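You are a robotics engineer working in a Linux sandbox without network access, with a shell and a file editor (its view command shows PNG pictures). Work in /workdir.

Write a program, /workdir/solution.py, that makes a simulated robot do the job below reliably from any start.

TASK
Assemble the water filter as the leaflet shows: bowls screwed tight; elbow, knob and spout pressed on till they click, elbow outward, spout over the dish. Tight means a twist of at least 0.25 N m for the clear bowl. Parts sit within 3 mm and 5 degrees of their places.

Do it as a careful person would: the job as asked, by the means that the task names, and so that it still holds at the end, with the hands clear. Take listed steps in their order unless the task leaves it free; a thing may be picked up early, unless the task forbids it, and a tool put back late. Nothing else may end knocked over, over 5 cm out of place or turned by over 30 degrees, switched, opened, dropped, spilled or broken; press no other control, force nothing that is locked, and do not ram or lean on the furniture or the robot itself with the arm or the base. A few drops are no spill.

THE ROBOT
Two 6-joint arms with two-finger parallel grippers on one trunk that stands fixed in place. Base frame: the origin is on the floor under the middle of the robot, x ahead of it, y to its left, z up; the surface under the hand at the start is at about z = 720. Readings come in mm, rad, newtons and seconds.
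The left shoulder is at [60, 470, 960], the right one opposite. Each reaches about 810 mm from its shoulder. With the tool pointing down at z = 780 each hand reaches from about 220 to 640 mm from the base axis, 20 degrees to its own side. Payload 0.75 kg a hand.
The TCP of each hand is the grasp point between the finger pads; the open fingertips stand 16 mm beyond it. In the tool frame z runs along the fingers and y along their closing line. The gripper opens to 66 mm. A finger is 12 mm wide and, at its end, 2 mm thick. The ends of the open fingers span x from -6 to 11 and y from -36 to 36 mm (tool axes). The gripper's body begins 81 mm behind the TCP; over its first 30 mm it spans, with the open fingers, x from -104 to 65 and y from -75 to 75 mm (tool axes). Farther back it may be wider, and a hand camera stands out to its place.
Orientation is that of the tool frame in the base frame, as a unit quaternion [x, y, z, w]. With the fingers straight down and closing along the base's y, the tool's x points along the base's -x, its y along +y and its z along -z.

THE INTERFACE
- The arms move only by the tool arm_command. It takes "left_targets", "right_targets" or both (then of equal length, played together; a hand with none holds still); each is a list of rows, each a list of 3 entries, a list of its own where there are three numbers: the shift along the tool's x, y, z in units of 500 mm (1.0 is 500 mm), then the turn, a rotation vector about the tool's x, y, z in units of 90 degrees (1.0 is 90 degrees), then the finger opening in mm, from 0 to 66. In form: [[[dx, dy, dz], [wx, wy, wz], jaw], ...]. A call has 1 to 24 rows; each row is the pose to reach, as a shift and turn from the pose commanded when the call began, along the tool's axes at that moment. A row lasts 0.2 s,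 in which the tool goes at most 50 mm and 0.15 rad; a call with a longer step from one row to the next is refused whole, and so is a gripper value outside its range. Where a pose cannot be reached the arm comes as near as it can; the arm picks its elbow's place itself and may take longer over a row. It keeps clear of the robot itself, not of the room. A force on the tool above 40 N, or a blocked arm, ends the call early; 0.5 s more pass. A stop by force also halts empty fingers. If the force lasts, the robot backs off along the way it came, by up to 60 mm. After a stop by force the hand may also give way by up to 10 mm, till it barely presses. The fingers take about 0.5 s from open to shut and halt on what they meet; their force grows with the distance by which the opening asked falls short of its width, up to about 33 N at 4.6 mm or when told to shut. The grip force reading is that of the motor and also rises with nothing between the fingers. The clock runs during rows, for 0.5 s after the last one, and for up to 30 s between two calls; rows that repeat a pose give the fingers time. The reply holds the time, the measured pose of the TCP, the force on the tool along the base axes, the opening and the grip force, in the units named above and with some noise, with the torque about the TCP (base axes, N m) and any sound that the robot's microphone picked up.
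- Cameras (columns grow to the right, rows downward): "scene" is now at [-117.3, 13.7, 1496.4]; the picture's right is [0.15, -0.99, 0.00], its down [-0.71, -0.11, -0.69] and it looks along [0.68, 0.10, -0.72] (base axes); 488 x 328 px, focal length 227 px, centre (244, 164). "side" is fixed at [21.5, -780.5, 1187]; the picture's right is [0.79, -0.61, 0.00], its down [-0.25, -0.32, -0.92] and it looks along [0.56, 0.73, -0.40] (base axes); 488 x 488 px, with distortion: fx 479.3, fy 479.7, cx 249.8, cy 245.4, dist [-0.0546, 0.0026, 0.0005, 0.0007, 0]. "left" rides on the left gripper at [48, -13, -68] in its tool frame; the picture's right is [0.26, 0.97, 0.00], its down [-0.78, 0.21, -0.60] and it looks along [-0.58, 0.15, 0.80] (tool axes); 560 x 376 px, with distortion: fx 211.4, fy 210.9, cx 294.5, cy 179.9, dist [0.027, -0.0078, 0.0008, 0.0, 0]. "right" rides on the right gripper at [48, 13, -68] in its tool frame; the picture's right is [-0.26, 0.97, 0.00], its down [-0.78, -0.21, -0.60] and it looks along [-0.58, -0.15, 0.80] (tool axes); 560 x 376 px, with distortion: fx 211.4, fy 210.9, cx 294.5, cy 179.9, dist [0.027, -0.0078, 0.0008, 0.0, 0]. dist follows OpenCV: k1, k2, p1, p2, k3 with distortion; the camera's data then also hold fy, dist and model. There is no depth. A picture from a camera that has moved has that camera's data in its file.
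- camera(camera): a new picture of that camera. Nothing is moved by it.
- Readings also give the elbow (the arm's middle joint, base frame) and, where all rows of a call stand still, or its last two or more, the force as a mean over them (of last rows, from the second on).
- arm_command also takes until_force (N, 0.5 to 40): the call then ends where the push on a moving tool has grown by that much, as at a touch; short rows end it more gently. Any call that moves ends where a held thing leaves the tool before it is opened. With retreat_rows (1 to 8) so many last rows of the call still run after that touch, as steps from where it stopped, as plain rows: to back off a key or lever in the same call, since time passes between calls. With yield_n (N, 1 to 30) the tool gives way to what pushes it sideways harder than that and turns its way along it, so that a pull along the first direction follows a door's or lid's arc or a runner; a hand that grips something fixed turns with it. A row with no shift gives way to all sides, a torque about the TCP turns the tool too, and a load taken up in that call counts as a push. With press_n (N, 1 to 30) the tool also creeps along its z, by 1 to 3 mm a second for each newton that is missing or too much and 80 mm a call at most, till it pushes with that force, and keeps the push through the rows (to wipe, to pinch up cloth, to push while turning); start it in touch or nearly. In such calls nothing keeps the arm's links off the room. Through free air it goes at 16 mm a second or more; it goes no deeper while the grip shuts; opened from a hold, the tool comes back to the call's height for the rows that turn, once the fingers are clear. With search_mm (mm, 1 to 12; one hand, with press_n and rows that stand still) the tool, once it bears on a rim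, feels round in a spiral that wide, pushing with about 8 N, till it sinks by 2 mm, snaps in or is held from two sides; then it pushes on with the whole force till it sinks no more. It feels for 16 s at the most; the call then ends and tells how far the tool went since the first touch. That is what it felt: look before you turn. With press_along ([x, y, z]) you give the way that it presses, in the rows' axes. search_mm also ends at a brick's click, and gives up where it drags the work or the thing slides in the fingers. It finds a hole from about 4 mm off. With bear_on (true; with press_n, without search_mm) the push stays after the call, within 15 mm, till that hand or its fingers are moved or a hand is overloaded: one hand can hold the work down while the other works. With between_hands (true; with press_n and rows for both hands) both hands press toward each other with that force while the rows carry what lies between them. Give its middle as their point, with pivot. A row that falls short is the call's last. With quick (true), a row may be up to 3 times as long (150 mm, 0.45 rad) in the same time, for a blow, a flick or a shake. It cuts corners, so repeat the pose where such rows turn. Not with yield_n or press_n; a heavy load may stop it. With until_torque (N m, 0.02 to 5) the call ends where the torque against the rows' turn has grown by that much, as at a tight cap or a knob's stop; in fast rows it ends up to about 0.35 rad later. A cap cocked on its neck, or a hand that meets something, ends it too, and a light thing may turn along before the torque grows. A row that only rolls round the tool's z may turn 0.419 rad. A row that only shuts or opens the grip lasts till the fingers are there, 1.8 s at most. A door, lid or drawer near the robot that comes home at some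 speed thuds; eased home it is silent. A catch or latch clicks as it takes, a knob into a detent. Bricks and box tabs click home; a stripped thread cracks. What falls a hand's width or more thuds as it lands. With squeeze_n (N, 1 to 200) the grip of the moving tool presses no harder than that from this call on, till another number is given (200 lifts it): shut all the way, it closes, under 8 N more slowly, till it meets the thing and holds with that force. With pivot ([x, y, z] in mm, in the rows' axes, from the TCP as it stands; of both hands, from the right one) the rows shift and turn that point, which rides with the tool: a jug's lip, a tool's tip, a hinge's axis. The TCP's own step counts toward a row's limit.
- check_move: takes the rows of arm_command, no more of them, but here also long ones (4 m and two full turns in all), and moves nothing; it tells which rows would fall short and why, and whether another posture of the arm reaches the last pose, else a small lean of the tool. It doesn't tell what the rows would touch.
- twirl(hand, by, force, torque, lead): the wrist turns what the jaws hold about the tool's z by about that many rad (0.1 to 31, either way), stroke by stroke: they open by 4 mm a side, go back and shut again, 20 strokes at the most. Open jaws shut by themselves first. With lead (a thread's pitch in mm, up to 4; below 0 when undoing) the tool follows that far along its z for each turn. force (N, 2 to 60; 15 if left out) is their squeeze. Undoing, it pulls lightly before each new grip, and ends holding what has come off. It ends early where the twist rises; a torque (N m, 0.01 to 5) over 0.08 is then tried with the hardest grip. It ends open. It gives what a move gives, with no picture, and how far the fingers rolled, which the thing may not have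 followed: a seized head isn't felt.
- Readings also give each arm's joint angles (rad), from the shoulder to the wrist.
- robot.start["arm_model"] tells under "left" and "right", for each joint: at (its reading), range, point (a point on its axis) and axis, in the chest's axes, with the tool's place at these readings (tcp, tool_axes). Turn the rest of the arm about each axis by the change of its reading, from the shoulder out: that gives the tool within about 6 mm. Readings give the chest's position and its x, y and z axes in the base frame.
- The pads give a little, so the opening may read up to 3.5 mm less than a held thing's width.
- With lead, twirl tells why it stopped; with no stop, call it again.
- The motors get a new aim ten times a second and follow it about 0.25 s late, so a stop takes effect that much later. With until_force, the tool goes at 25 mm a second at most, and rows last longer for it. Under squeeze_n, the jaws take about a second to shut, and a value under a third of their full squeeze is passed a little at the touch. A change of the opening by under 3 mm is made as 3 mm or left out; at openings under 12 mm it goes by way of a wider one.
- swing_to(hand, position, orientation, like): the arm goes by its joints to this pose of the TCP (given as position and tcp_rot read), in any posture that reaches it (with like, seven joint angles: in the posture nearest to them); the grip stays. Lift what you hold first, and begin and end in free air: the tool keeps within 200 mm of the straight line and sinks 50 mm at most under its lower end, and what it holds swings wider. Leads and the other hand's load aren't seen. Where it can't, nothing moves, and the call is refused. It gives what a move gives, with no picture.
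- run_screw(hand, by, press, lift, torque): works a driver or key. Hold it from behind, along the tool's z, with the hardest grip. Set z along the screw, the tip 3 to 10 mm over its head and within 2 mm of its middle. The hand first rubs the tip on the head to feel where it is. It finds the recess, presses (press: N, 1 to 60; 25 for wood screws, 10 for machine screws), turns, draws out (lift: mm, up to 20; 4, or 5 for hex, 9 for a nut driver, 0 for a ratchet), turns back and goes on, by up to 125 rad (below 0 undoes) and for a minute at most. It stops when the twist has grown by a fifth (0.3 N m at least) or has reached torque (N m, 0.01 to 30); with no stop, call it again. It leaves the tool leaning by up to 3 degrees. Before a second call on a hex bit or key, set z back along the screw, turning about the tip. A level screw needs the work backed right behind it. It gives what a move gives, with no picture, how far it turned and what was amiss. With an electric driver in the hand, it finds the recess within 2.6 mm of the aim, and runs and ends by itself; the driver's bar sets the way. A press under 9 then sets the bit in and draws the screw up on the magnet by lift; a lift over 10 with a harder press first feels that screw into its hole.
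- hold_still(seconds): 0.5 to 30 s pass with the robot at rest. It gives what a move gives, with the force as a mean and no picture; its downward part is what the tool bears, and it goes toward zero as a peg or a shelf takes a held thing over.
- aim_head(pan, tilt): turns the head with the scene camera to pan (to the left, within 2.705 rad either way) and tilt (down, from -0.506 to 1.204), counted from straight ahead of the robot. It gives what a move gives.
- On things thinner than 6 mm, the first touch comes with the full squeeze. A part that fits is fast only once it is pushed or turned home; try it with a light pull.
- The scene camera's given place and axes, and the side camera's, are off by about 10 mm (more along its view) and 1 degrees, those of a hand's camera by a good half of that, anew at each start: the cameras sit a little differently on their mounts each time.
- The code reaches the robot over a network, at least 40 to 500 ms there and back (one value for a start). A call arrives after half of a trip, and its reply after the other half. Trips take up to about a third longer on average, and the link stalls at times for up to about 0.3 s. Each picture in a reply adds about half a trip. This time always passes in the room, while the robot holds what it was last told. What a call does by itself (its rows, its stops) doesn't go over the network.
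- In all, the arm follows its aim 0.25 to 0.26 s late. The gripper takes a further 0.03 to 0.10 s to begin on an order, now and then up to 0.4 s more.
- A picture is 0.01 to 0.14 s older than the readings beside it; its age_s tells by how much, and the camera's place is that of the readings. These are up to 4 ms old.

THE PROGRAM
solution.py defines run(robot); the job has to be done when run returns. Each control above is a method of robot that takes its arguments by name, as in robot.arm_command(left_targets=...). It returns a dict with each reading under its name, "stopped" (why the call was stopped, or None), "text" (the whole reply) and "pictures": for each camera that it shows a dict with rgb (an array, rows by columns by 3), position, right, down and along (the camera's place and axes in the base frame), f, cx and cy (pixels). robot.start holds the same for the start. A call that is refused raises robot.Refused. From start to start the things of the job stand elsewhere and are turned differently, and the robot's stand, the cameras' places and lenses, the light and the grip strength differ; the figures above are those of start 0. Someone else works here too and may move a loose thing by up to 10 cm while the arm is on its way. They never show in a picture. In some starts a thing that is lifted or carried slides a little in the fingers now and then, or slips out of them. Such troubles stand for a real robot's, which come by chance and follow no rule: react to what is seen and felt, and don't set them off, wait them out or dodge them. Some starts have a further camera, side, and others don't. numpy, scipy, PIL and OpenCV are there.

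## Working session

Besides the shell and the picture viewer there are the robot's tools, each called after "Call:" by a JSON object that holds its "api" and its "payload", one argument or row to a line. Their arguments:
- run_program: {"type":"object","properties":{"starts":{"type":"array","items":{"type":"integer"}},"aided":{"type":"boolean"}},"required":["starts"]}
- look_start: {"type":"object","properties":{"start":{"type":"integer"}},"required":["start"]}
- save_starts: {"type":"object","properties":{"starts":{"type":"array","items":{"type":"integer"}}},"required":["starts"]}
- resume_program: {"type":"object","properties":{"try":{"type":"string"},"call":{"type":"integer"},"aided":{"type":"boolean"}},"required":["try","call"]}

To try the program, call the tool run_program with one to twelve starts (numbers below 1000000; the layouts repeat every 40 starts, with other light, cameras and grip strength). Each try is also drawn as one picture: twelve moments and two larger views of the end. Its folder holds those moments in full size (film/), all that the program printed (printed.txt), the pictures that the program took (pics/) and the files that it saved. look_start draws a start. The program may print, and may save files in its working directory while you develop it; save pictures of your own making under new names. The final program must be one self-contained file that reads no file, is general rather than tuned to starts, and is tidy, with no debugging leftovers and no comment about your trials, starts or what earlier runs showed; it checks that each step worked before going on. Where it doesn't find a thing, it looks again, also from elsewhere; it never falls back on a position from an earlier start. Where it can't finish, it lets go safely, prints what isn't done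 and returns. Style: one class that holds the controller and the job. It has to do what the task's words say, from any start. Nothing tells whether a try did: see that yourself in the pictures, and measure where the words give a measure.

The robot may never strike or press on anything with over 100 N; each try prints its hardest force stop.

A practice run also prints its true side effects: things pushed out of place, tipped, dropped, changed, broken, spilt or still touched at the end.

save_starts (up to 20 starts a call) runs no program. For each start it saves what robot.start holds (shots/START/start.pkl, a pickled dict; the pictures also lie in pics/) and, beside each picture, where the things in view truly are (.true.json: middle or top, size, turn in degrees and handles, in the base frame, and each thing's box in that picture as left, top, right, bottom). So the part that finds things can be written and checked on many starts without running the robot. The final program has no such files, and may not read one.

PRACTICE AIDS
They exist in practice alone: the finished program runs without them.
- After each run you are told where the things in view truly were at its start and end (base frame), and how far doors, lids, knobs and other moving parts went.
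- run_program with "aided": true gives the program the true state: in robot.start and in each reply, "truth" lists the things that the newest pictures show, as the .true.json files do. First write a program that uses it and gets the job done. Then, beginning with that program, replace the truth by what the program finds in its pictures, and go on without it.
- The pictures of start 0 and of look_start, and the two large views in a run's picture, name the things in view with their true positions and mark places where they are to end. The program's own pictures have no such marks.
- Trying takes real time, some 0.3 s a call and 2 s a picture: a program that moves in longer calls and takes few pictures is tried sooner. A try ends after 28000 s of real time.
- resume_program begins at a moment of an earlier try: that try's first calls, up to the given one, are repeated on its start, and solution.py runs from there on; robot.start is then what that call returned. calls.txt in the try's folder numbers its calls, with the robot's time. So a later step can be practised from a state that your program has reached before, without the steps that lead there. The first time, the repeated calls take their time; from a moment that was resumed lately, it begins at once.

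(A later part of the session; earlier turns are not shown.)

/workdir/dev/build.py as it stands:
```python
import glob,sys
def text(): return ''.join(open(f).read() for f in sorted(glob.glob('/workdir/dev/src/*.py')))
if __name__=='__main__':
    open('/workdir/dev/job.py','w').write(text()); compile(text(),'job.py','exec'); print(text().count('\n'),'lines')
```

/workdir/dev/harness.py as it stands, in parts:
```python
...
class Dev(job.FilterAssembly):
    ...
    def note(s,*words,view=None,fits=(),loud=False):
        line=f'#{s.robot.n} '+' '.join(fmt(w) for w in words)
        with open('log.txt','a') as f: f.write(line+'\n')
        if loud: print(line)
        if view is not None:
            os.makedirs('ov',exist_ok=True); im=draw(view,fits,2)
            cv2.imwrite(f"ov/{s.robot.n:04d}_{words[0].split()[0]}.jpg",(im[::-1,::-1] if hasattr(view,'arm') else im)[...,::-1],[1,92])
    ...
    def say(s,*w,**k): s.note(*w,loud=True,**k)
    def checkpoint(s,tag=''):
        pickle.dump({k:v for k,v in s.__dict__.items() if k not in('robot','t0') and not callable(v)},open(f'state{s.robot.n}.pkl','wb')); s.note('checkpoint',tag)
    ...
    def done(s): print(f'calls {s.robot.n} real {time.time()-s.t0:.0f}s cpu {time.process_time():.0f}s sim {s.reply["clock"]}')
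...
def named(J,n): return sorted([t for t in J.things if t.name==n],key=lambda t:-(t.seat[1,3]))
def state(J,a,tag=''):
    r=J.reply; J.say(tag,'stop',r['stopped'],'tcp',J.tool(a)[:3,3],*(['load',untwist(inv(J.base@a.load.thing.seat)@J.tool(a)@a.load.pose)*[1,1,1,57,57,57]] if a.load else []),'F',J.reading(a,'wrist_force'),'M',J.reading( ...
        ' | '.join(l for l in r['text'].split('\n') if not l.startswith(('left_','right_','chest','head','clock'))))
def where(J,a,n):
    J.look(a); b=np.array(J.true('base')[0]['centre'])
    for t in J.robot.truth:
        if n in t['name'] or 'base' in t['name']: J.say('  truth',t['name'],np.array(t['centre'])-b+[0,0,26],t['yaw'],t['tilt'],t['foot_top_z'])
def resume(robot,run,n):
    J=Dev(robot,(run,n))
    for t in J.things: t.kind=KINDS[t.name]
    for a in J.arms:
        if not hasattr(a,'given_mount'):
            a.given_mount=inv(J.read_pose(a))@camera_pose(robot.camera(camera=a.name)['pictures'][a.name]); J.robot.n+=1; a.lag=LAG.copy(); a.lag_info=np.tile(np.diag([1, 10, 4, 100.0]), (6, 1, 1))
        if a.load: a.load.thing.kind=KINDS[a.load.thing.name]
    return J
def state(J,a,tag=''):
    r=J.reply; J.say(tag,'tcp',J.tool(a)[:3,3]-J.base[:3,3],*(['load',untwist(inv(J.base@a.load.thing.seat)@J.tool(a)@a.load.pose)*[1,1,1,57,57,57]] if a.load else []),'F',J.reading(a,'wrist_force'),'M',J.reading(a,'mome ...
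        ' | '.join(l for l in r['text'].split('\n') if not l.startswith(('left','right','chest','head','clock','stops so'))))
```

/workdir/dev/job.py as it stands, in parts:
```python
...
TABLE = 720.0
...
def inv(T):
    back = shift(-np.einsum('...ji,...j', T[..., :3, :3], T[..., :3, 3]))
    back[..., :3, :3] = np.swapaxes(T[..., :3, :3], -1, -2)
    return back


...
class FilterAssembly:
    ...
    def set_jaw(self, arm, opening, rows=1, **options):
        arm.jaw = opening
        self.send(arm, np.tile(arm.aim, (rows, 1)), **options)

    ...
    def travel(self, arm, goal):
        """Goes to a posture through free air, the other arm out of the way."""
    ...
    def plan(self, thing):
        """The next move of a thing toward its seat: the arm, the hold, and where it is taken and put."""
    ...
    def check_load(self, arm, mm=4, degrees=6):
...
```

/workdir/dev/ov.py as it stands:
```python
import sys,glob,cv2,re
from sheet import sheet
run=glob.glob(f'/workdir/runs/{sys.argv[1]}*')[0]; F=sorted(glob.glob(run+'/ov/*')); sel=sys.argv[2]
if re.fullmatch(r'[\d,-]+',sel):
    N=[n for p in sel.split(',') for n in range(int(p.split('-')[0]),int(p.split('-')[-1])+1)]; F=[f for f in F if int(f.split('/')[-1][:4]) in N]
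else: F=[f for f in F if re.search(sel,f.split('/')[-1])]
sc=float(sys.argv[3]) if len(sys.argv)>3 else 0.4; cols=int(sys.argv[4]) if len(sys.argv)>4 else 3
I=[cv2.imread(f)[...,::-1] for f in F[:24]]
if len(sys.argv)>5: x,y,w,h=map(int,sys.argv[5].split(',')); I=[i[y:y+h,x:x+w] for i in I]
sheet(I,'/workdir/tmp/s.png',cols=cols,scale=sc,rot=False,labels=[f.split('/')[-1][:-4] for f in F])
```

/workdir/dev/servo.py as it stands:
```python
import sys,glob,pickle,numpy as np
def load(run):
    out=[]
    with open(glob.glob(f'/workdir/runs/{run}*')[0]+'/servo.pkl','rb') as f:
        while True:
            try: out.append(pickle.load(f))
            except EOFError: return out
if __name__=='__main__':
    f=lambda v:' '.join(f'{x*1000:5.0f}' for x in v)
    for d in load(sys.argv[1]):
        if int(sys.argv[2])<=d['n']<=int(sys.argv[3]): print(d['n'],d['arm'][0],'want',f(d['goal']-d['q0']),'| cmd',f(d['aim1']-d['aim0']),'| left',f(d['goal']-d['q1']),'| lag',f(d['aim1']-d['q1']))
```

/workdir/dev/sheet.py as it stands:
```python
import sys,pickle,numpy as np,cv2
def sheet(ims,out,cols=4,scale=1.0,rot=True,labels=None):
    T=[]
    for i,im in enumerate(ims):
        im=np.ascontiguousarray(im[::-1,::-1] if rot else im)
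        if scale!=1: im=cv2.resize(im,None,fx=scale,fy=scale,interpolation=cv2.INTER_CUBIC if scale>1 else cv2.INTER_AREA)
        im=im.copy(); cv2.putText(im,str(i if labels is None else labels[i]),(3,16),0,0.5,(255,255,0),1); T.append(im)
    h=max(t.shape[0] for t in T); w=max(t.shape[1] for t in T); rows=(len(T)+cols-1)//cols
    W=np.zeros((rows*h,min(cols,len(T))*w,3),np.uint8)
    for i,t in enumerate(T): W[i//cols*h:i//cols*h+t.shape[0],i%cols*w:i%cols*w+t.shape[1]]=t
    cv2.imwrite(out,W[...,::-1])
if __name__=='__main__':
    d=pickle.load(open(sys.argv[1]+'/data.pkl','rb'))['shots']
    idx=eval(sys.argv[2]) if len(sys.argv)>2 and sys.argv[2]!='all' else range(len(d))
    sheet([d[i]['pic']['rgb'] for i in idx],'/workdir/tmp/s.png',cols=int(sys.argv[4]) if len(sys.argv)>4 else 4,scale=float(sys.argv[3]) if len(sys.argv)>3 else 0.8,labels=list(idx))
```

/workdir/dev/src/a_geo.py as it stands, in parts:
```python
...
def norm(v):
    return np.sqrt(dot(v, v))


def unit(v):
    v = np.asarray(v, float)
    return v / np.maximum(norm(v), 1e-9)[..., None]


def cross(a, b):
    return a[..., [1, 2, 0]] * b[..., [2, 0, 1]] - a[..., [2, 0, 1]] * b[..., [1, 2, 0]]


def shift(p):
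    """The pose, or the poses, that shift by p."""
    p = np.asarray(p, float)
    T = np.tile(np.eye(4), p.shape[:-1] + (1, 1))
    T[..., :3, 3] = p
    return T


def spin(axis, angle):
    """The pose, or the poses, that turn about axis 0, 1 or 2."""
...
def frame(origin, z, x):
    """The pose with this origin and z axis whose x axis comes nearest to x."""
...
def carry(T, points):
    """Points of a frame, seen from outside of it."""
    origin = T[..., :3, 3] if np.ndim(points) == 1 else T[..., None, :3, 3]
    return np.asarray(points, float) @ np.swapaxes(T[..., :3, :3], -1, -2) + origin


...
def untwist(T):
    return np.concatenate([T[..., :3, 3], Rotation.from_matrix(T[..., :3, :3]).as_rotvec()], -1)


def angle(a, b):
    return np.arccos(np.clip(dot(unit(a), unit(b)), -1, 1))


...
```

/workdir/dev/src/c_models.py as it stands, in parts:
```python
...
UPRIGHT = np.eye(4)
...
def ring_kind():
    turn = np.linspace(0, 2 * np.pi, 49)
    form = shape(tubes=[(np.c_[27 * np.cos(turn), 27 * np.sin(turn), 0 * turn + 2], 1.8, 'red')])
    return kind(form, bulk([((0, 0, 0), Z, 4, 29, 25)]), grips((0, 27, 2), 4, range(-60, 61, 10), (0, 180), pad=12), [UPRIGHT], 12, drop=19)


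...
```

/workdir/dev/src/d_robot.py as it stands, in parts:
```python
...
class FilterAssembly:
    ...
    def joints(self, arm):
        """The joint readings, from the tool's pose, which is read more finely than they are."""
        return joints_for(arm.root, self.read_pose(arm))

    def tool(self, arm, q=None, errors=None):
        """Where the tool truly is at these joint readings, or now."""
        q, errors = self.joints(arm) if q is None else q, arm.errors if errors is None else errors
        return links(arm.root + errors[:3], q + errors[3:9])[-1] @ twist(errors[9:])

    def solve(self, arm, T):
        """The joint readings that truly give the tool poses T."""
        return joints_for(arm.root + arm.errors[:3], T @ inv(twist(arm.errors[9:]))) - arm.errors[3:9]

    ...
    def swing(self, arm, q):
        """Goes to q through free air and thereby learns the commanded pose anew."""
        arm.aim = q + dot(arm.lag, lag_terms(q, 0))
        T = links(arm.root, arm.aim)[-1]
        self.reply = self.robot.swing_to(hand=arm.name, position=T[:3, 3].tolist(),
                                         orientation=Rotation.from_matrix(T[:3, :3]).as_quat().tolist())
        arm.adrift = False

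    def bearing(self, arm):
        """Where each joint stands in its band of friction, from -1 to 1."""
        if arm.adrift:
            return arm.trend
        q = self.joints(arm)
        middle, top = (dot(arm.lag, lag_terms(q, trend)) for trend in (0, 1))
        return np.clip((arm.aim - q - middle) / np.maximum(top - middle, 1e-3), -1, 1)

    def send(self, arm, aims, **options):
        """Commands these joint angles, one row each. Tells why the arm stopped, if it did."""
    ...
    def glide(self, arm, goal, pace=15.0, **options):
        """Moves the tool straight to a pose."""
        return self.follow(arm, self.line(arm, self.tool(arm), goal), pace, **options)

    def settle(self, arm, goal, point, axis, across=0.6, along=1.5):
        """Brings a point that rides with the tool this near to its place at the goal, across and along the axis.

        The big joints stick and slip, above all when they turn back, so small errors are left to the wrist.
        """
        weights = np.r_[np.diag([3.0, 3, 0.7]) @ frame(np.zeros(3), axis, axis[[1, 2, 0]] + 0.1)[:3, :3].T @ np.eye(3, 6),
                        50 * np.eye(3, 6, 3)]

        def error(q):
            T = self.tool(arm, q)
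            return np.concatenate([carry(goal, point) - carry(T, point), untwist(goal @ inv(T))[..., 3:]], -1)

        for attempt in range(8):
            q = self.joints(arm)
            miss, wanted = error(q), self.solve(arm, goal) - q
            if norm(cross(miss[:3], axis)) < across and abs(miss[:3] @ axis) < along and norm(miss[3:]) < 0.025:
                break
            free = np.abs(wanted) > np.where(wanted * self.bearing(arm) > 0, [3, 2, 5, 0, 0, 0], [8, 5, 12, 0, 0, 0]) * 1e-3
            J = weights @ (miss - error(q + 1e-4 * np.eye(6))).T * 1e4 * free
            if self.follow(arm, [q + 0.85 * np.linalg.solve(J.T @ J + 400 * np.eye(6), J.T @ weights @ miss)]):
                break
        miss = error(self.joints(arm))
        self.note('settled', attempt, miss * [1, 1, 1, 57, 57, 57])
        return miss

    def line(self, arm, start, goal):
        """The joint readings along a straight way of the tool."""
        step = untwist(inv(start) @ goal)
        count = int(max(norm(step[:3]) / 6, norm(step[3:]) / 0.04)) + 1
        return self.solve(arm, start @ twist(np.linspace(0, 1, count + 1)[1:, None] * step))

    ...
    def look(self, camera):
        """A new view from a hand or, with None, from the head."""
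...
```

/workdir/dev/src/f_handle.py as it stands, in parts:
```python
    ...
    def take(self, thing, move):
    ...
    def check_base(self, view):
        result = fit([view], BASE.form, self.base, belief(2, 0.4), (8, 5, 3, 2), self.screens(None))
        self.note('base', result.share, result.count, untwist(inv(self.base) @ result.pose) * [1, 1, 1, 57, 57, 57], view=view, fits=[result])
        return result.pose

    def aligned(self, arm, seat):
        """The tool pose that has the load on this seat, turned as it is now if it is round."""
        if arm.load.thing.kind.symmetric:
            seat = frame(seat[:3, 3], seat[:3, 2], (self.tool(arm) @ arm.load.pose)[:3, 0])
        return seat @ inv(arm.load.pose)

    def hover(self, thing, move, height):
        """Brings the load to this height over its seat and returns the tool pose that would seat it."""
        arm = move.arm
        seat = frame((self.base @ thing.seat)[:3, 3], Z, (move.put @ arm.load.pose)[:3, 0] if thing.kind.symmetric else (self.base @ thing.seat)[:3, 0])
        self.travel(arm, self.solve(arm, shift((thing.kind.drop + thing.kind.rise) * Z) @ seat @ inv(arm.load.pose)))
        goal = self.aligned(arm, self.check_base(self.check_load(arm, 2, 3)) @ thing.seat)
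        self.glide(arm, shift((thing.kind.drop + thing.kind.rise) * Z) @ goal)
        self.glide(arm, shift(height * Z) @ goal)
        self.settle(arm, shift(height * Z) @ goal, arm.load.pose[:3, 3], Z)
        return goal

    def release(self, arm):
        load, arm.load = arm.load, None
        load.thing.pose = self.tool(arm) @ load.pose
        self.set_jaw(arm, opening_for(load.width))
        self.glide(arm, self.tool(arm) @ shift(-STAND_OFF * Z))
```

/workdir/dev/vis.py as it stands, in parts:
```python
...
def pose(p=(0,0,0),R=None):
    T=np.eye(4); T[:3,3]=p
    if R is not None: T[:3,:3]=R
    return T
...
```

View /workdir/tmp/s.png

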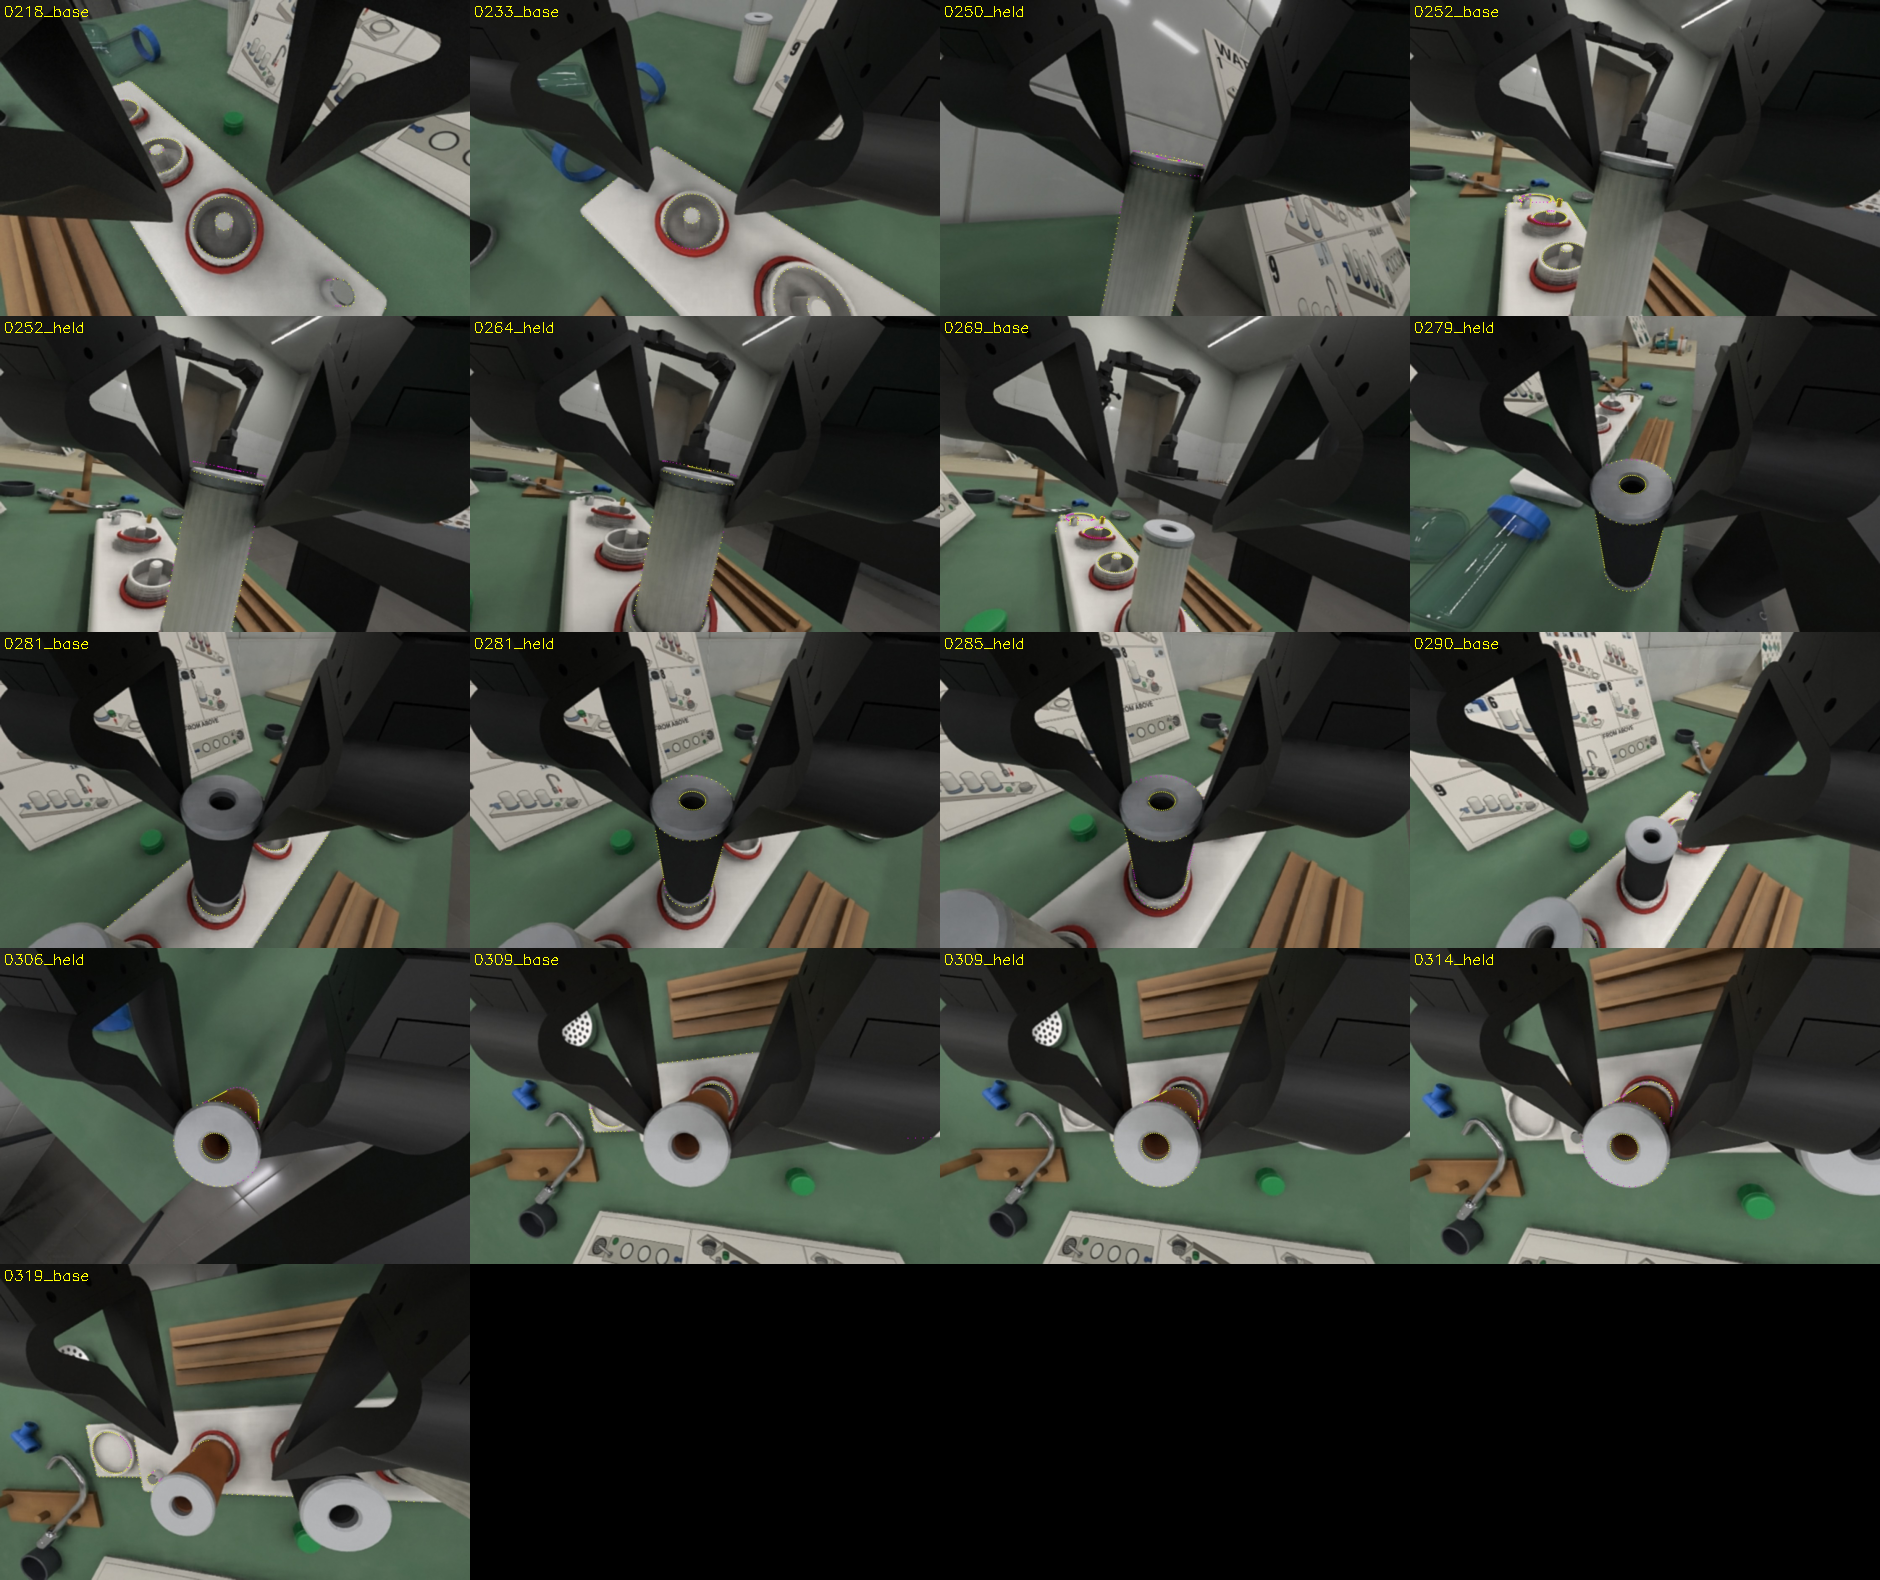

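```bash
cd /workdir/dev && python3 servo.py 017 219 228; echo; python3 servo.py 017 253 262; echo; python3 servo.py 017 295 303
```

```text
219 r want    -0    51    19    -3   -71   -11 | cmd    -0    83    19    -5   -71   -11 | left     2    -1    -3    -0    -0    -1 | lag    -4    -9     1    -1    -6   -10
220 r want     0     1     0     5    -6    -5 | cmd     0     3    -0     8    -6    -5 | left     0     0    -4    -0     5    10 | lag    -4    -7    -3     1    -1     0
221 r want     0     0     0     1    -2     6 | cmd     0    -0    -0     1    -4    11 | left     0    -0    -1     1    -1    -1 | lag    -4    -7    -4     2    -3     5
222 r want     0     0     0     2    -3     0 | cmd     0    -0    -0     2    -3     1 | left     1    -2     1     1    -3    -0 | lag    -3    -9    -3     3    -7     5
223 r want     0     0     0     3    -4    -2 | cmd     0    -0    -0     3    -4    -4 | left     1    -2    -0     2     3    -2 | lag    -2   -11    -3     5    -4    -0
224 r want     0     0     0     5     0    -4 | cmd     0     0     0     5     0    -6 | left     1     0    -0     2     1    -2 | lag    -1   -11    -4     8    -3    -4
225 r want     0     0     0     5     0    -4 | cmd     0     0     0     5     1    -4 | left     2     0    -1     0     2    -2 | lag     0   -11    -4     8    -1    -7
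226 r want     5     0     0    -8     1     4 | cmd    10     0     0   -11     1    11 | left     4     1    -1    -6     2     6 | lag     9   -10    -6    -0     1     7
227 r want     4     0     0    -6     1     6 | cmd     4     0     0    -8     1     6 | left     4     1    -3    -6     5     6 | lag    13    -9    -9    -7     6    13
228 r want     6    24    -8   -11    -8    12 | cmd     6    26   -17   -11   -11    12 | left     1     9     1     6    -5    -7 | lag    14     2   -17    -1    -2     6

253 l want     1     7     2   -21     4     8 | cmd     4     7     7   -21     4     9 | left     1    -2    -1    -0    -6    -4 | lag    -3   -10    -0   -11     2     6
254 l want     1    15     5    -1   -21    13 | cmd     4    15     6    -1   -25    17 | left     1    -1    -2     5     1    -4 | lag     1   -10    -2    -6    -1     6
255 l want     0     0     0     6    -3    -1 | cmd     0    -0    -0    11    -3    -6 | left     0    -0    -0     6    -2    -2 | lag     1   -10    -2     5    -4     0
256 l want     0     0     0     6    -3    -1 | cmd     0    -0    -0     6    -3    -4 | left     0     0     0     6    -3    -1 | lag     1   -10    -2    10    -6    -4
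257 l want     0     0     0     6    -3    -1 | cmd     0    -0    -0     6    -3    -1 | left     0    -0     0     6    -3    -1 | lag     1   -10    -2    16    -9    -5
258 l want     0     0     0     6    -2    -2 | cmd     0    -0    -0     6    -2    -2 | left     1     0     1     4    -1     4 | lag     1   -10    -1    19   -10    -1
259 l want     0     0     0     5    -1     1 | cmd     0     0     0     5    -1     5 | left     2     0     2    -1    -2     2 | lag     4    -9     1    19   -12     4
260 l want     3     0     0    -2     2     1 | cmd     6     0     0    -4     4     6 | left     3     0     1    -2     3    -1 | lag    10    -9     2    14    -7     8
261 l want     2     0     0    -1     3    -1 | cmd     2     0     0    -1     6    -5 | left     2     1    -1    -1     3    -2 | lag    12    -9     1    13    -1     3
262 l want     2     0     0    -1     2    -1 | cmd     2     0     0    -2     5    -4 | left    -2    -0    -2   -10     1    -1 | lag    10    -9    -1     2     3    -1

295 l want    21     2    78    21   -91   -20 | cmd    21     7    78    21   -91   -20 | left    -4    -6    -1     3     5     1 | lag     5    -7     5     4     2    -7
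296 l want     0    -7     0    -0     2     3 | cmd     0   -25    -0    -1     3    12 | left     0    -2    -6    -3     4     3 | lag     6   -26    -0     0     7     6
297 l want     0     0     0     1    -1     1 | cmd     0    -0    -0     1    -4     3 | left    -0     2    -2     0     0     2 | lag     5   -24    -2     1     6    10
298 l want     0     0     0     0    -2     2 | cmd     0    -0    -0     0    -5     2 | left    -0    -0     0     0    -2     2 | lag     5   -24    -2     1     0    11
299 l want     0     0     0    -0    -2     2 | cmd     0    -0    -0    -0    -4     2 | left    -1     1     1    -0     4    -3 | lag     4   -24    -1     0     2     9
300 l want     0     0     0    -2     4    -1 | cmd     0     0     0    -4     5    -2 | left    -1     0     0     1     4    -6 | lag     4   -23    -1    -1     7     1
301 l want     0     0     0    -0     3    -4 | cmd     0     0     0    -1     3    -9 | left     0     2    -1    -0     3    -4 | lag     4   -22    -2    -2    10    -8
302 l want     0     0     0     0     2    -4 | cmd     0     0     0     0     2    -4 | left    -0    -0     0     3    -4     4 | lag     4   -22    -2     1     6    -4
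303 l want     0     0     0     3    -3     2 | cmd     0    -0    -0     3    -7     7 | left     0    -1     1     2    -1     2 | lag     4   -23    -1     4     0     4
```

```bash
cd /workdir/dev && python3 - <<'EOF'
p='src/d_robot.py'; s=open(p).read()
s=s.replace("def settle(self, arm, goal, point, axis, across=0.6, along=1.5):","def settle(self, arm, goal, point, axis, across=0.6):")
s=s.replace("Brings a point that rides with the tool this near to its place at the goal, across and along the axis.","Brings a point that rides with the tool to its place at the goal, most exactly across the axis.")
s=s.replace("""        for attempt in range(8):
            q = self.joints(arm)
            miss, wanted""","""        for attempt in range(6):
            q = self.joints(arm)
            miss, wanted""")
s=s.replace("""            if norm(cross(miss[:3], axis)) < across and abs(miss[:3] @ axis) < along and norm(miss[3:]) < 0.025:
                break
            free = np.abs(wanted) > np.where(wanted * self.bearing(arm) > 0, [3, 2, 5, 0, 0, 0], [8, 5, 12, 0, 0, 0]) * 1e-3
""","""            free = np.abs(wanted) > np.where(wanted * self.bearing(arm) > 0, [4, 3, 6, 0, 0, 0], [8, 6, 12, 0, 0, 0]) * 1e-3
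            if norm(cross(miss[:3], axis)) < across * (1 + attempt / 5) and not free[:3].any():
                break
""")
s=s.replace('''    def line(self''','''    def press(self, arm, force, rows=2, **options):
        """Pushes straight down with this force."""
        stopped = self.send(arm, np.tile(arm.aim, (rows, 1)), press_n=force, press_along=(-self.tool(arm)[2, :3]).tolist(), **options)
        arm.adrift = True
        return stopped

    def line(self''')
open(p,'w').write(s)
p='src/f_handle.py'; s=open(p).read()
s=s.replace('''    def aligned(''','''    def track_base(self, view):
        """Follows the base, which slides under a light push, and all that sits on it."""
        seen = self.check_base(view)
        self.base = shift([*seen[:2, 3], TABLE]) @ spin(2, untwist(seen)[5])
        for thing in self.things:
            if thing.done:
                thing.pose = self.base @ thing.seat
        return seen

    def aligned(''')
s=s.replace("goal = self.aligned(arm, self.check_base(self","goal = self.aligned(arm, self.track_base(self")
open(p,'w').write(s)
EOF
python3 build.py; cd ..; cat > solution.py <<'EOF'
import sys; sys.path.insert(0,'/workdir/dev')
from harness import *
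def run(robot):
    J=resume(robot,'016_start12',216); J.base=J.base@shift([-1.5,0,0])
    R=named(J,'ring')
    for th in R: th.done=True
    for k,(a,high) in ((2,(J.arms[1],unit([0.46,0.89,0]))),(0,(J.arms[0],unit([-0.93,-0.38,0])))):
        th=R[k]; seat=J.base@th.seat; a.jaw=53.5
        T=min([frame(seat[:3,3]+15.2*Z,-Z,s*high)@shift([-2.5,0,-16]) for s in(1,-1)],key=lambda T:abs(J.solve(a,T)[5]))
        J.travel(a,J.solve(a,shift(40*Z)@T)); B0=J.base; T=J.track_base(J.look(a))@inv(B0)@T
        J.glide(a,shift(10*Z)@T); J.settle(a,shift(9*Z)@T,16*Z,Z)
        for d in(-3,-7,-11): J.glide(a,shift(d*Z)@T,4); state(J,a,'tamp'); J.look(a); J.say([ t['tilt'] for t in J.robot.truth if 'ring' in t['name']])
        J.glide(a,shift(40*Z)@T)
    J.checkpoint('rings')
    for n in('sediment','carbon','ceramic'):
        th=named(J,n)[0]; m=J.plan(th); a=m.arm
        J.take(th,m); g=J.hover(th,m,30); state(J,a,'hover')
        J.press(a,6,search_mm=4); state(J,a,'search')
        J.release(a); J.swing(a,J.joints(a)); th.done=True; J.track_base(J.look(a))
    J.checkpoint('candles')
    for th in named(J,'bowl'):
        m=J.plan(th); J.say('bowl',m.cost,m.arm.name,np.degrees(angle(m.take[:3,2],-Z)),np.degrees(angle(m.put[:3,2],-Z)),th.pose[:3,3],th.pose[:3,2])
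    J.done()
EOF
```

```text
1019 lines
```

Call:
{"api": "resume_program", "payload": {
  "try": "016_start12",
  "call": 216,
  "aided": true
}}

```text
start 12: the program ran to its end; ended at 419 s after 100 calls; force stops 0; side effects: none; picture: runs/018_start12/film.png
truly, at the start (base frame, mm): red seal ring middle [314.0, 77.0, 734.0], turned -90.0 degrees; sediment candle middle [712.0, 183.0, 767.0], turned 48.0 degrees; red seal ring middle [316.0, -12.0, 734.0], turned -87.0 degrees; carbon candle middle [295.0, 240.0, 767.0], turned -64.0 degrees; red seal ring middle [314.0, -97.0, 734.0], turned -90.0 degrees; ceramic candle middle [273.0, 389.0, 767.0], turned -40.0 degrees; drip dish middle [626.0, -417.0, 732.0], turned 41.0 degrees; drip grid middle [316.0, -265.0, 727.0], turned -118.0 degrees; clear bowl middle [416.0, 263.0, 748.0], turned 90.0 degrees; clear bowl middle [472.0, 399.0, 748.0], turned -40.0 degrees; clear bowl middle [517.0, 267.0, 748.0], turned -166.0 degrees; blue inlet elbow middle [402.0, -372.0, 729.0], turned -49.0 degrees; green knob middle [536.0, 13.0, 730.0], turned -168.0 degrees; chrome spout middle [502.0, -356.0, 730.0], turned -140.0 degrees; filter base middle [425.0, -48.0, 746.0], turned -90.0 degrees; leaflet middle [715.0, -89.0, 853.0], turned -94.0 degrees
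truly, at the end (base frame, mm): red seal ring middle [422.0, 91.0, 750.0], turned -121.0 degrees; sediment candle middle [422.0, 91.0, 795.0], turned -52.0 degrees; red seal ring middle [422.0, 5.0, 750.0], turned 56.0 degrees; carbon candle middle [420.0, 5.0, 795.0], turned -39.0 degrees; red seal ring middle [419.0, -82.0, 759.0], turned -55.0 degrees; ceramic candle middle [419.0, -82.0, 795.0], turned 176.0 degrees; drip dish middle [626.0, -417.0, 732.0], turned 41.0 degrees; drip grid middle [316.0, -265.0, 727.0], turned -118.0 degrees; clear bowl middle [416.0, 263.0, 748.0], turned 90.0 degrees; clear bowl middle [472.0, 399.0, 748.0], turned -40.0 degrees; clear bowl middle [517.0, 267.0, 748.0], turned -166.0 degrees; blue inlet elbow middle [402.0, -372.0, 729.0], turned -49.0 degrees; green knob middle [536.0, 13.0, 730.0], turned -168.0 degrees; chrome spout middle [502.0, -356.0, 730.0], turned -140.0 degrees; filter base middle [420.0, -41.0, 746.0], turned -91.0 degrees; leaflet middle [715.0, -89.0, 853.0], turned -94.0 degrees
#226 tamp tcp [1.96 -38.3 53.7] F [0.50 0.00 2.10] M [0.00 0.04 0.04] w [53.9] [0.10] 
#227 [19, 0, 19]
#228 tamp tcp [0.51 -39.6 48.9] F [-0.10 0.60 1.70] M [-0.05 -0.01 0.00] w [53.9] [0.10] 
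#229 [19, 0, 19]
#230 tamp tcp [-1.43 -41.0 46.0] F [-4.3 -4.5 3.3] M [0.03 0.02 0.02] w [53.9] [0.00] 
#231 [19, 0, 19]
#241 tamp tcp [2.43 134.3 57.5] F [-1.40 1.50 4.3] M [0.11 0.13 0.01] w [54.2] [1.20] 
#242 [20, 0, 19]
#243 tamp tcp [2.66 134.3 56.9] F [-4.6 5.7 10.4] M [0.26 0.19 0.07] w [54.2] [1.80] 
#244 [20, 0, 19]
#245 tamp tcp [3.2 134.6 56.1] F [-8.8 8.5 22.5] M [0.31 0.32 -0.03] w [55.3] [5.3] 
#246 [20, 0, 19]
#262 hover tcp [4.6 137.2 141.5] load [-0.19 -0.62 29.6 0.20 0.28 -89.3] F [1.50 0.10 0.80] M [0.02 0.04 0.02] w [38.1] [29.3] 
#263 search tcp [5.8 138.3 112.7] load [0.87 0.07 0.80 -0.08 0.16 -89.3] F [-0.10 -0.40 -0.20] M [-0.05 -0.04 0.04] w [38.1] [29.1] the left tool went since the first touch: [-0.2, 0.3, -22.1] | stopped in row 2 (left hand): it sank and bears again, or is held from two sides; the commanded pose is now the measured one
#287 hover tcp [1.55 44.0 143.7] load [0.61 -0.65 31.6 -0.25 -0.34 29.9] F [-2.90 5.1 -1.30] M [-0.04 -0.03 0.02] w [36.0] [29.7] 
#288 search tcp [2.13 43.4 111.6] load [1.35 -1.40 -0.56 -0.40 -0.40 29.4] F [1.50 -1.40 0.40] M [0.03 0.07 -0.05] w [36.0] [30.1] the left tool went since the first touch: [-1.2, 2.0, -23.7] | stopped in row 2 (left hand): it sank and bears again, or is held from two sides; the commanded pose is now the measured one
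#311 hover tcp [-6.8 -40.0 133.5] load [-0.68 0.12 27.0 0.14 0.62 -133.9] F [0.90 -0.90 -0.90] M [0.03 0.01 0.04] w [36.4] [30.1] 
#312 search tcp [-0.99 -40.8 106.0] load [6.2 -1.18 -0.34 1.07 0.07 -137.4] F [-10.9 14.3 10.8] M [0.07 0.10 -0.08] w [36.0] [29.9] the left tool went since the first touch: [4.5, 0.3, 0.0]
#316 bowl 1.06 left 22.50 70.00 [442.0 427.7 750.8] [0.76 -0.65 -0.04]
#316 bowl 1.19 left 34.33 60.00 [571.6 274.8 750.4] [-0.97 -0.23 -0.02]
#316 bowl 1.23 left 31.81 60.00 [422.9 210.6 750.1] [0.01 1.00 -0.03]
calls 316 real 181s cpu 3s sim 418.9
```

```bash
cd /workdir/dev && ls ../runs/018_start12/pics | head -30 | tr '\n' ' '; cat > pics.py <<'EOF'
import sys,glob,cv2
from sheet import sheet
run=glob.glob(f'/workdir/runs/{sys.argv[1]}*')[0]; F=sorted(glob.glob(run+'/pics/*.png')); F=[F[i] for i in eval(sys.argv[2])]
I=[cv2.imread(f)[::-1,::-1,::-1] for f in F]
if len(sys.argv)>5: x,y,w,h=map(int,sys.argv[5].split(',')); I=[i[y:y+h,x:x+w] for i in I]
sheet([(255*(i/255)**0.7).astype('uint8') for i in I],'/workdir/tmp/s.png',cols=int(sys.argv[4]),scale=float(sys.argv[3]),rot=False,labels=[f.split('/')[-1][:-4] for f in F])
EOF
python3 pics.py 018 '[-22,-21,-20,-19,-18,-17,-16]' 2 4 160,120,220,190; grep -n "base\|settled" ../runs/018_start12/log.txt | head -8
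```

```text
254_right.json 254_right.png 256_right.json 256_right.png 265_right.json 265_right.png 267_right.json 267_right.png 270_right.json 270_right.png 275_left.json 275_left.png 282_left.json 282_left.png 284_left.json 284_left.png 286_left.json 286_left.png 289_left.json 289_left.png 291_left.json 291_left.png 298_left.json 298_left.png 300_left.json 300_left.png 309_left.json 309_left.png 311_left.json 311_left.png 1:#218 base 0.93 204 [0.12 -0.12 -0.45 -0.10 -0.08 0.22]
2:#225 settled 5 [0.06 -0.72 0.49 -0.41 -0.55 0.22]
9:#236 base 0.93 139 [0.86 0.44 -0.21 0.04 -0.27 0.14]
10:#240 settled 3 [0.48 -0.51 2.99 -0.23 0.04 0.05]
20:#254 settled 2 [0.48 0.57 0.87 -0.35 -0.10 -0.28]
24:#259 base 0.80 186 [-1.51 -0.43 0.61 0.20 0.00 -0.09]
25:#262 settled 1 [0.19 0.52 1.50 -0.10 -0.05 -0.20]
28:#267 base 0.76 195 [-0.13 -1.22 0.57 0.03 -0.12 -0.06]
```

View /workdir/tmp/s.png

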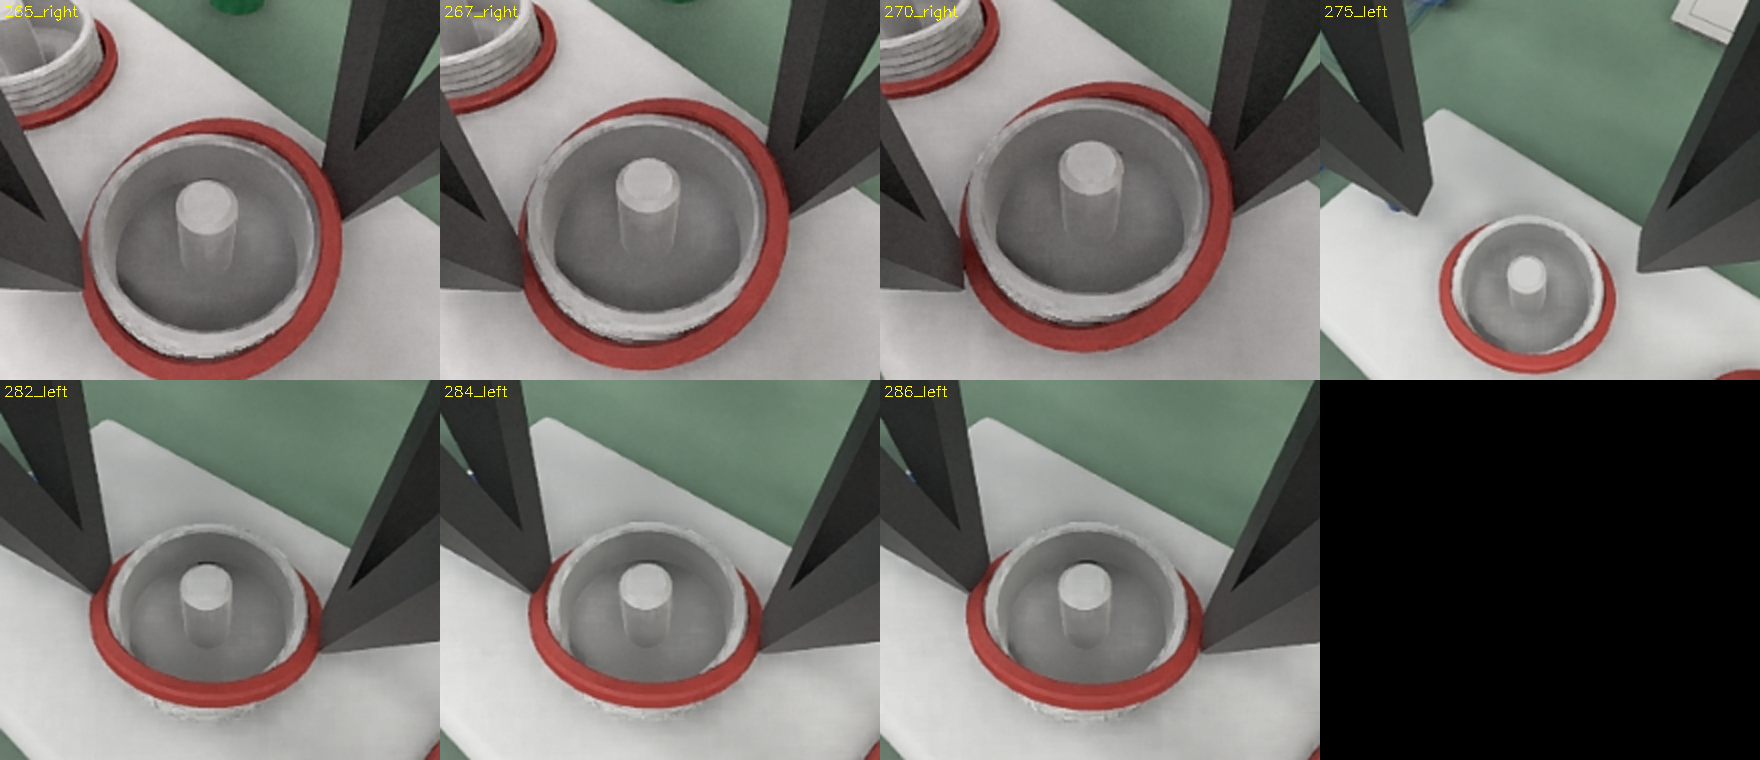

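```bash
cd /workdir/dev && cat ../runs/013_start12/solution.py; cut -c1-220 ../runs/013_start12/log.txt | head -40; ls ../runs/013_start12/ov
```

```text
import sys; sys.path.insert(0,'/workdir/dev')
from harness import *
def run(robot):
    J=resume(robot,'012_start12',72)
    th=named(J,'ring')[0]; m=J.plan(th); a=m.arm; hold=inv(th.pose)@m.take
    J.travel(a,J.solve(a,m.take@shift(-30*Z))); th.pose=J.refit([J.look(a)],th,th.pose).pose; J.say(th.pose[:3,3])
    G=th.pose@hold@shift(2*Z); J.glide(a,G); J.settle(a,G,8*Z,Z); state(J,a)
    def pic(tag): v=J.look(a); J.note(tag,view=v,fits=[(th.kind.form,th.pose)])
    pic('open')
    for w in(60,57,54,50,46):
        J.set_jaw(a,w,3); state(J,a,w); pic(f'w{w}')
        if w<58:
            J.glide(a,shift(12*Z)@G,5); state(J,a,'up'); pic(f'up{w}'); where(J,a,'ring'); J.glide(a,G,5); J.settle(a,G,8*Z,Z)
    J.done()
#76 [319.0 75.1 732.5]
#80 settled 3 [0.30 0.11 1.74 0.17 0.05 0.48]
#80  tcp [-110.9 123.8 22.7] F [0.00 -0.40 1.60] M [0.09 0.01 0.00] w [66.1] [0.10] 
#81 open
#82 60 tcp [-110.8 123.6 22.3] F [0.40 -0.70 0.50] M [0.03 0.03 0.00] w [59.8] [0.00] 
#83 w60
#84 57 tcp [-110.9 124.7 21.3] F [-0.80 0.30 0.80] M [-0.06 0.01 -0.07] w [57.4] [0.60] 
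#85 w57
#86 up tcp [-110.3 121.7 37.6] F [0.50 -0.10 -2.00] M [-0.03 -0.05 -0.03] w [57.4] [1.30] 
#87 up57
#88   truth red seal ring [-111.0 123.0 30.0] -90.00 0 [748.0, 752.0]
#88   truth red seal ring [-109.0 36.0 14.0] -87.00 0 [732.0, 736.0]
#88   truth red seal ring [-111.0 -49.0 14.0] -90.00 0 [732.0, 736.0]
#88   truth filter base [0.00 0.00 26.0] -90.00 0 [720.0, 772.0]
#90 settled 1 [-0.39 -0.29 0.79 0.06 0.24 -0.01]
#91 54 tcp [-110.3 125.5 22.8] F [0.60 -1.10 1.80] M [0.02 0.03 0.02] w [52.5] [0.40] 
#92 w54
#93 up tcp [-110.5 124.1 35.3] F [-0.30 0.10 -2.40] M [-0.02 -0.09 -0.02] w [52.5] [0.00] 
#94 up54
#95   truth red seal ring [-112.0 125.0 14.0] -89.00 0 [732.0, 736.0]
#95   truth red seal ring [-109.0 36.0 14.0] -87.00 0 [732.0, 736.0]
#95   truth red seal ring [-111.0 -49.0 14.0] -90.00 0 [732.0, 736.0]
#95   truth filter base [0.00 0.00 26.0] -90.00 0 [720.0, 772.0]
#104 settled 7 [-1.66 1.94 -6.1 0.34 0.53 0.05]
#105 50 tcp [-109.6 122.3 30.1] F [-0.70 -1.20 32.5] M [0.06 0.44 0.00] w [51.4] [6.1] 
#106 w50
#107 up tcp [-111.1 124.1 30.3] F [2.80 -7.8 12.4] M [-0.15 -0.27 -0.01] w [49.3] [0.20] 
#108 up50
#109   truth red seal ring [-112.0 127.0 14.0] -90.00 0 [732.0, 736.0]
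#109   truth red seal ring [-109.0 36.0 14.0] -87.00 0 [732.0, 736.0]
#109   truth red seal ring [-111.0 -49.0 14.0] -90.00 0 [732.0, 736.0]
#109   truth filter base [0.00 0.00 26.0] -90.00 0 [720.0, 772.0]
#118 settled 7 [-0.03 1.66 -5.3 -0.37 0.60 -0.05]
#119 46 tcp [-111.2 122.2 29.8] F [-3.7 3.6 17.2] M [0.01 0.26 -0.06] w [47.9] [5.3] 
#120 w46
#121 up tcp [-113.7 128.8 27.8] F [0.20 -1.70 1.40] M [-0.06 -0.01 0.05] w [46.5] [0.00] 
#122 up46
#123   truth red seal ring [-109.0 128.0 14.0] -90.00 0 [732.0, 736.0]
#123   truth red seal ring [-109.0 36.0 14.0] -87.00 0 [732.0, 736.0]
#123   truth red seal ring [-111.0 -49.0 14.0] -90.00 0 [732.0, 736.0]
0081_open.jpg
0083_w60.jpg
0085_w57.jpg
0087_up57.jpg
0092_w54.jpg
0094_up54.jpg
0106_w50.jpg
0108_up50.jpg
0120_w46.jpg
0122_up46.jpg
```

```bash
cd /workdir/dev && python3 ov.py 013 81-94 0.8 3 400,300,560,400
```

```text
(no output)
```

View /workdir/tmp/s.png

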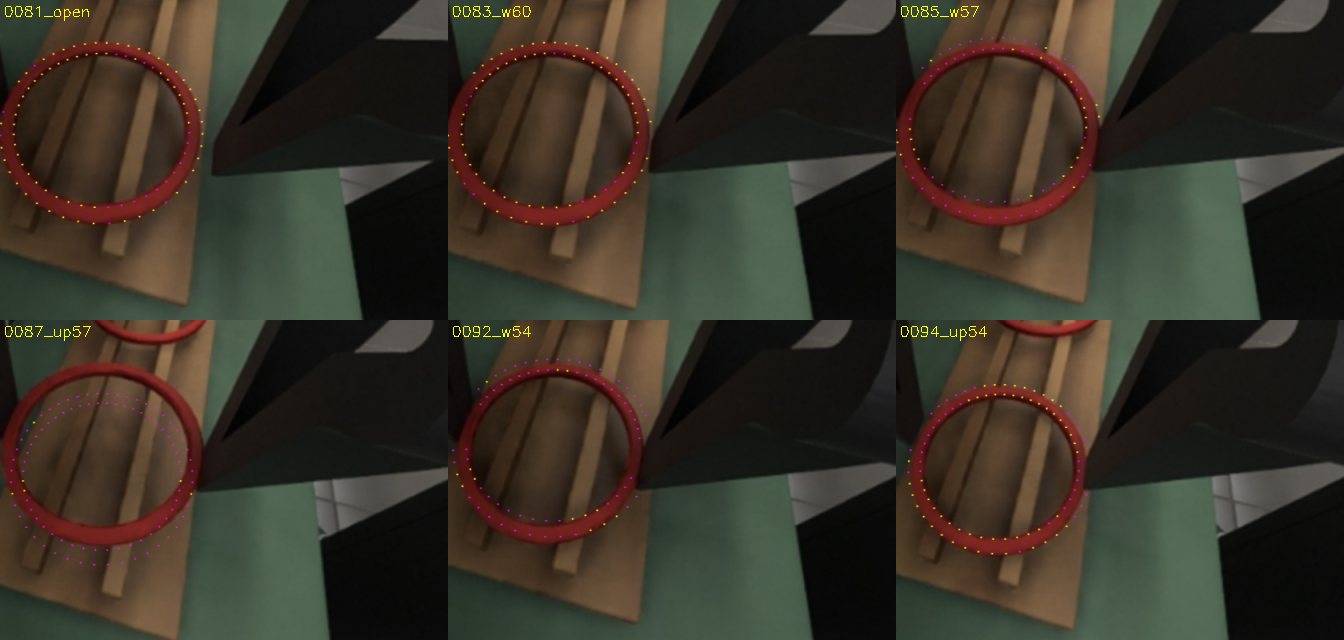

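```bash
cd /workdir/dev && python3 - <<'EOF'
p='src/c_models.py'; s=open(p).read()
s=s.replace("(0, 180), pad=12), [UPRIGHT], 12, drop=19)","(0, 180), pad=13.7), [UPRIGHT], 12, drop=19)").replace("0 * turn + 2], 1.8, 'red')","0 * turn + 2], 2.0, 'red')")
open(p,'w').write(s)
EOF
python3 build.py; cd ..; cat > solution.py <<'EOF'
import sys; sys.path.insert(0,'/workdir/dev')
from harness import *
def run(robot):
    J=resume(robot,'012_start12',72)
    for th in named(J,'ring'):
        m=J.plan(th); a=m.arm; J.take(th,m)
        seat=frame((J.base@th.seat)[:3,3],Z,(m.put@a.load.pose)[:3,0])
        J.travel(a,J.solve(a,shift(34*Z)@seat@inv(a.load.pose))); g=J.aligned(a,J.track_base(J.check_load(a,2,3))@th.seat)
        c=(g@a.load.pose)[:3,3]; h=unit((carry(g,[2.5,0,14])-c)*[1,1,0]); far=frame(c-25*h,Z,h); J.say('tip below ring bottom',(c-carry(g,[2.5,0,16]))[2])
        P=lambda deg,z,o: far@shift([-o,0,15.2+z])@spin(1,-np.radians(deg))@inv(far)@g
        pt=carry(inv(g),c)
        J.glide(a,P(10,9,2.5)); J.settle(a,P(10,5,2.5),pt,Z); J.checkpoint('hover')
        for k,T in enumerate((P(10,-3,2.5),P(10,-3,-2),P(2,-3,-2))):
            J.glide(a,T,3); state(J,a,k); J.note('hook',view=J.look(a))
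        a.load=None; J.set_jaw(a,12); J.glide(a,shift(40*Z)@J.tool(a)); th.done=True; J.track_base(J.look(a)); J.say([(t['centre'],t['tilt']) for t in J.robot.truth if 'ring' in t['name']])
    J.checkpoint('rings'); J.done()
EOF
```

```text
1019 lines
```

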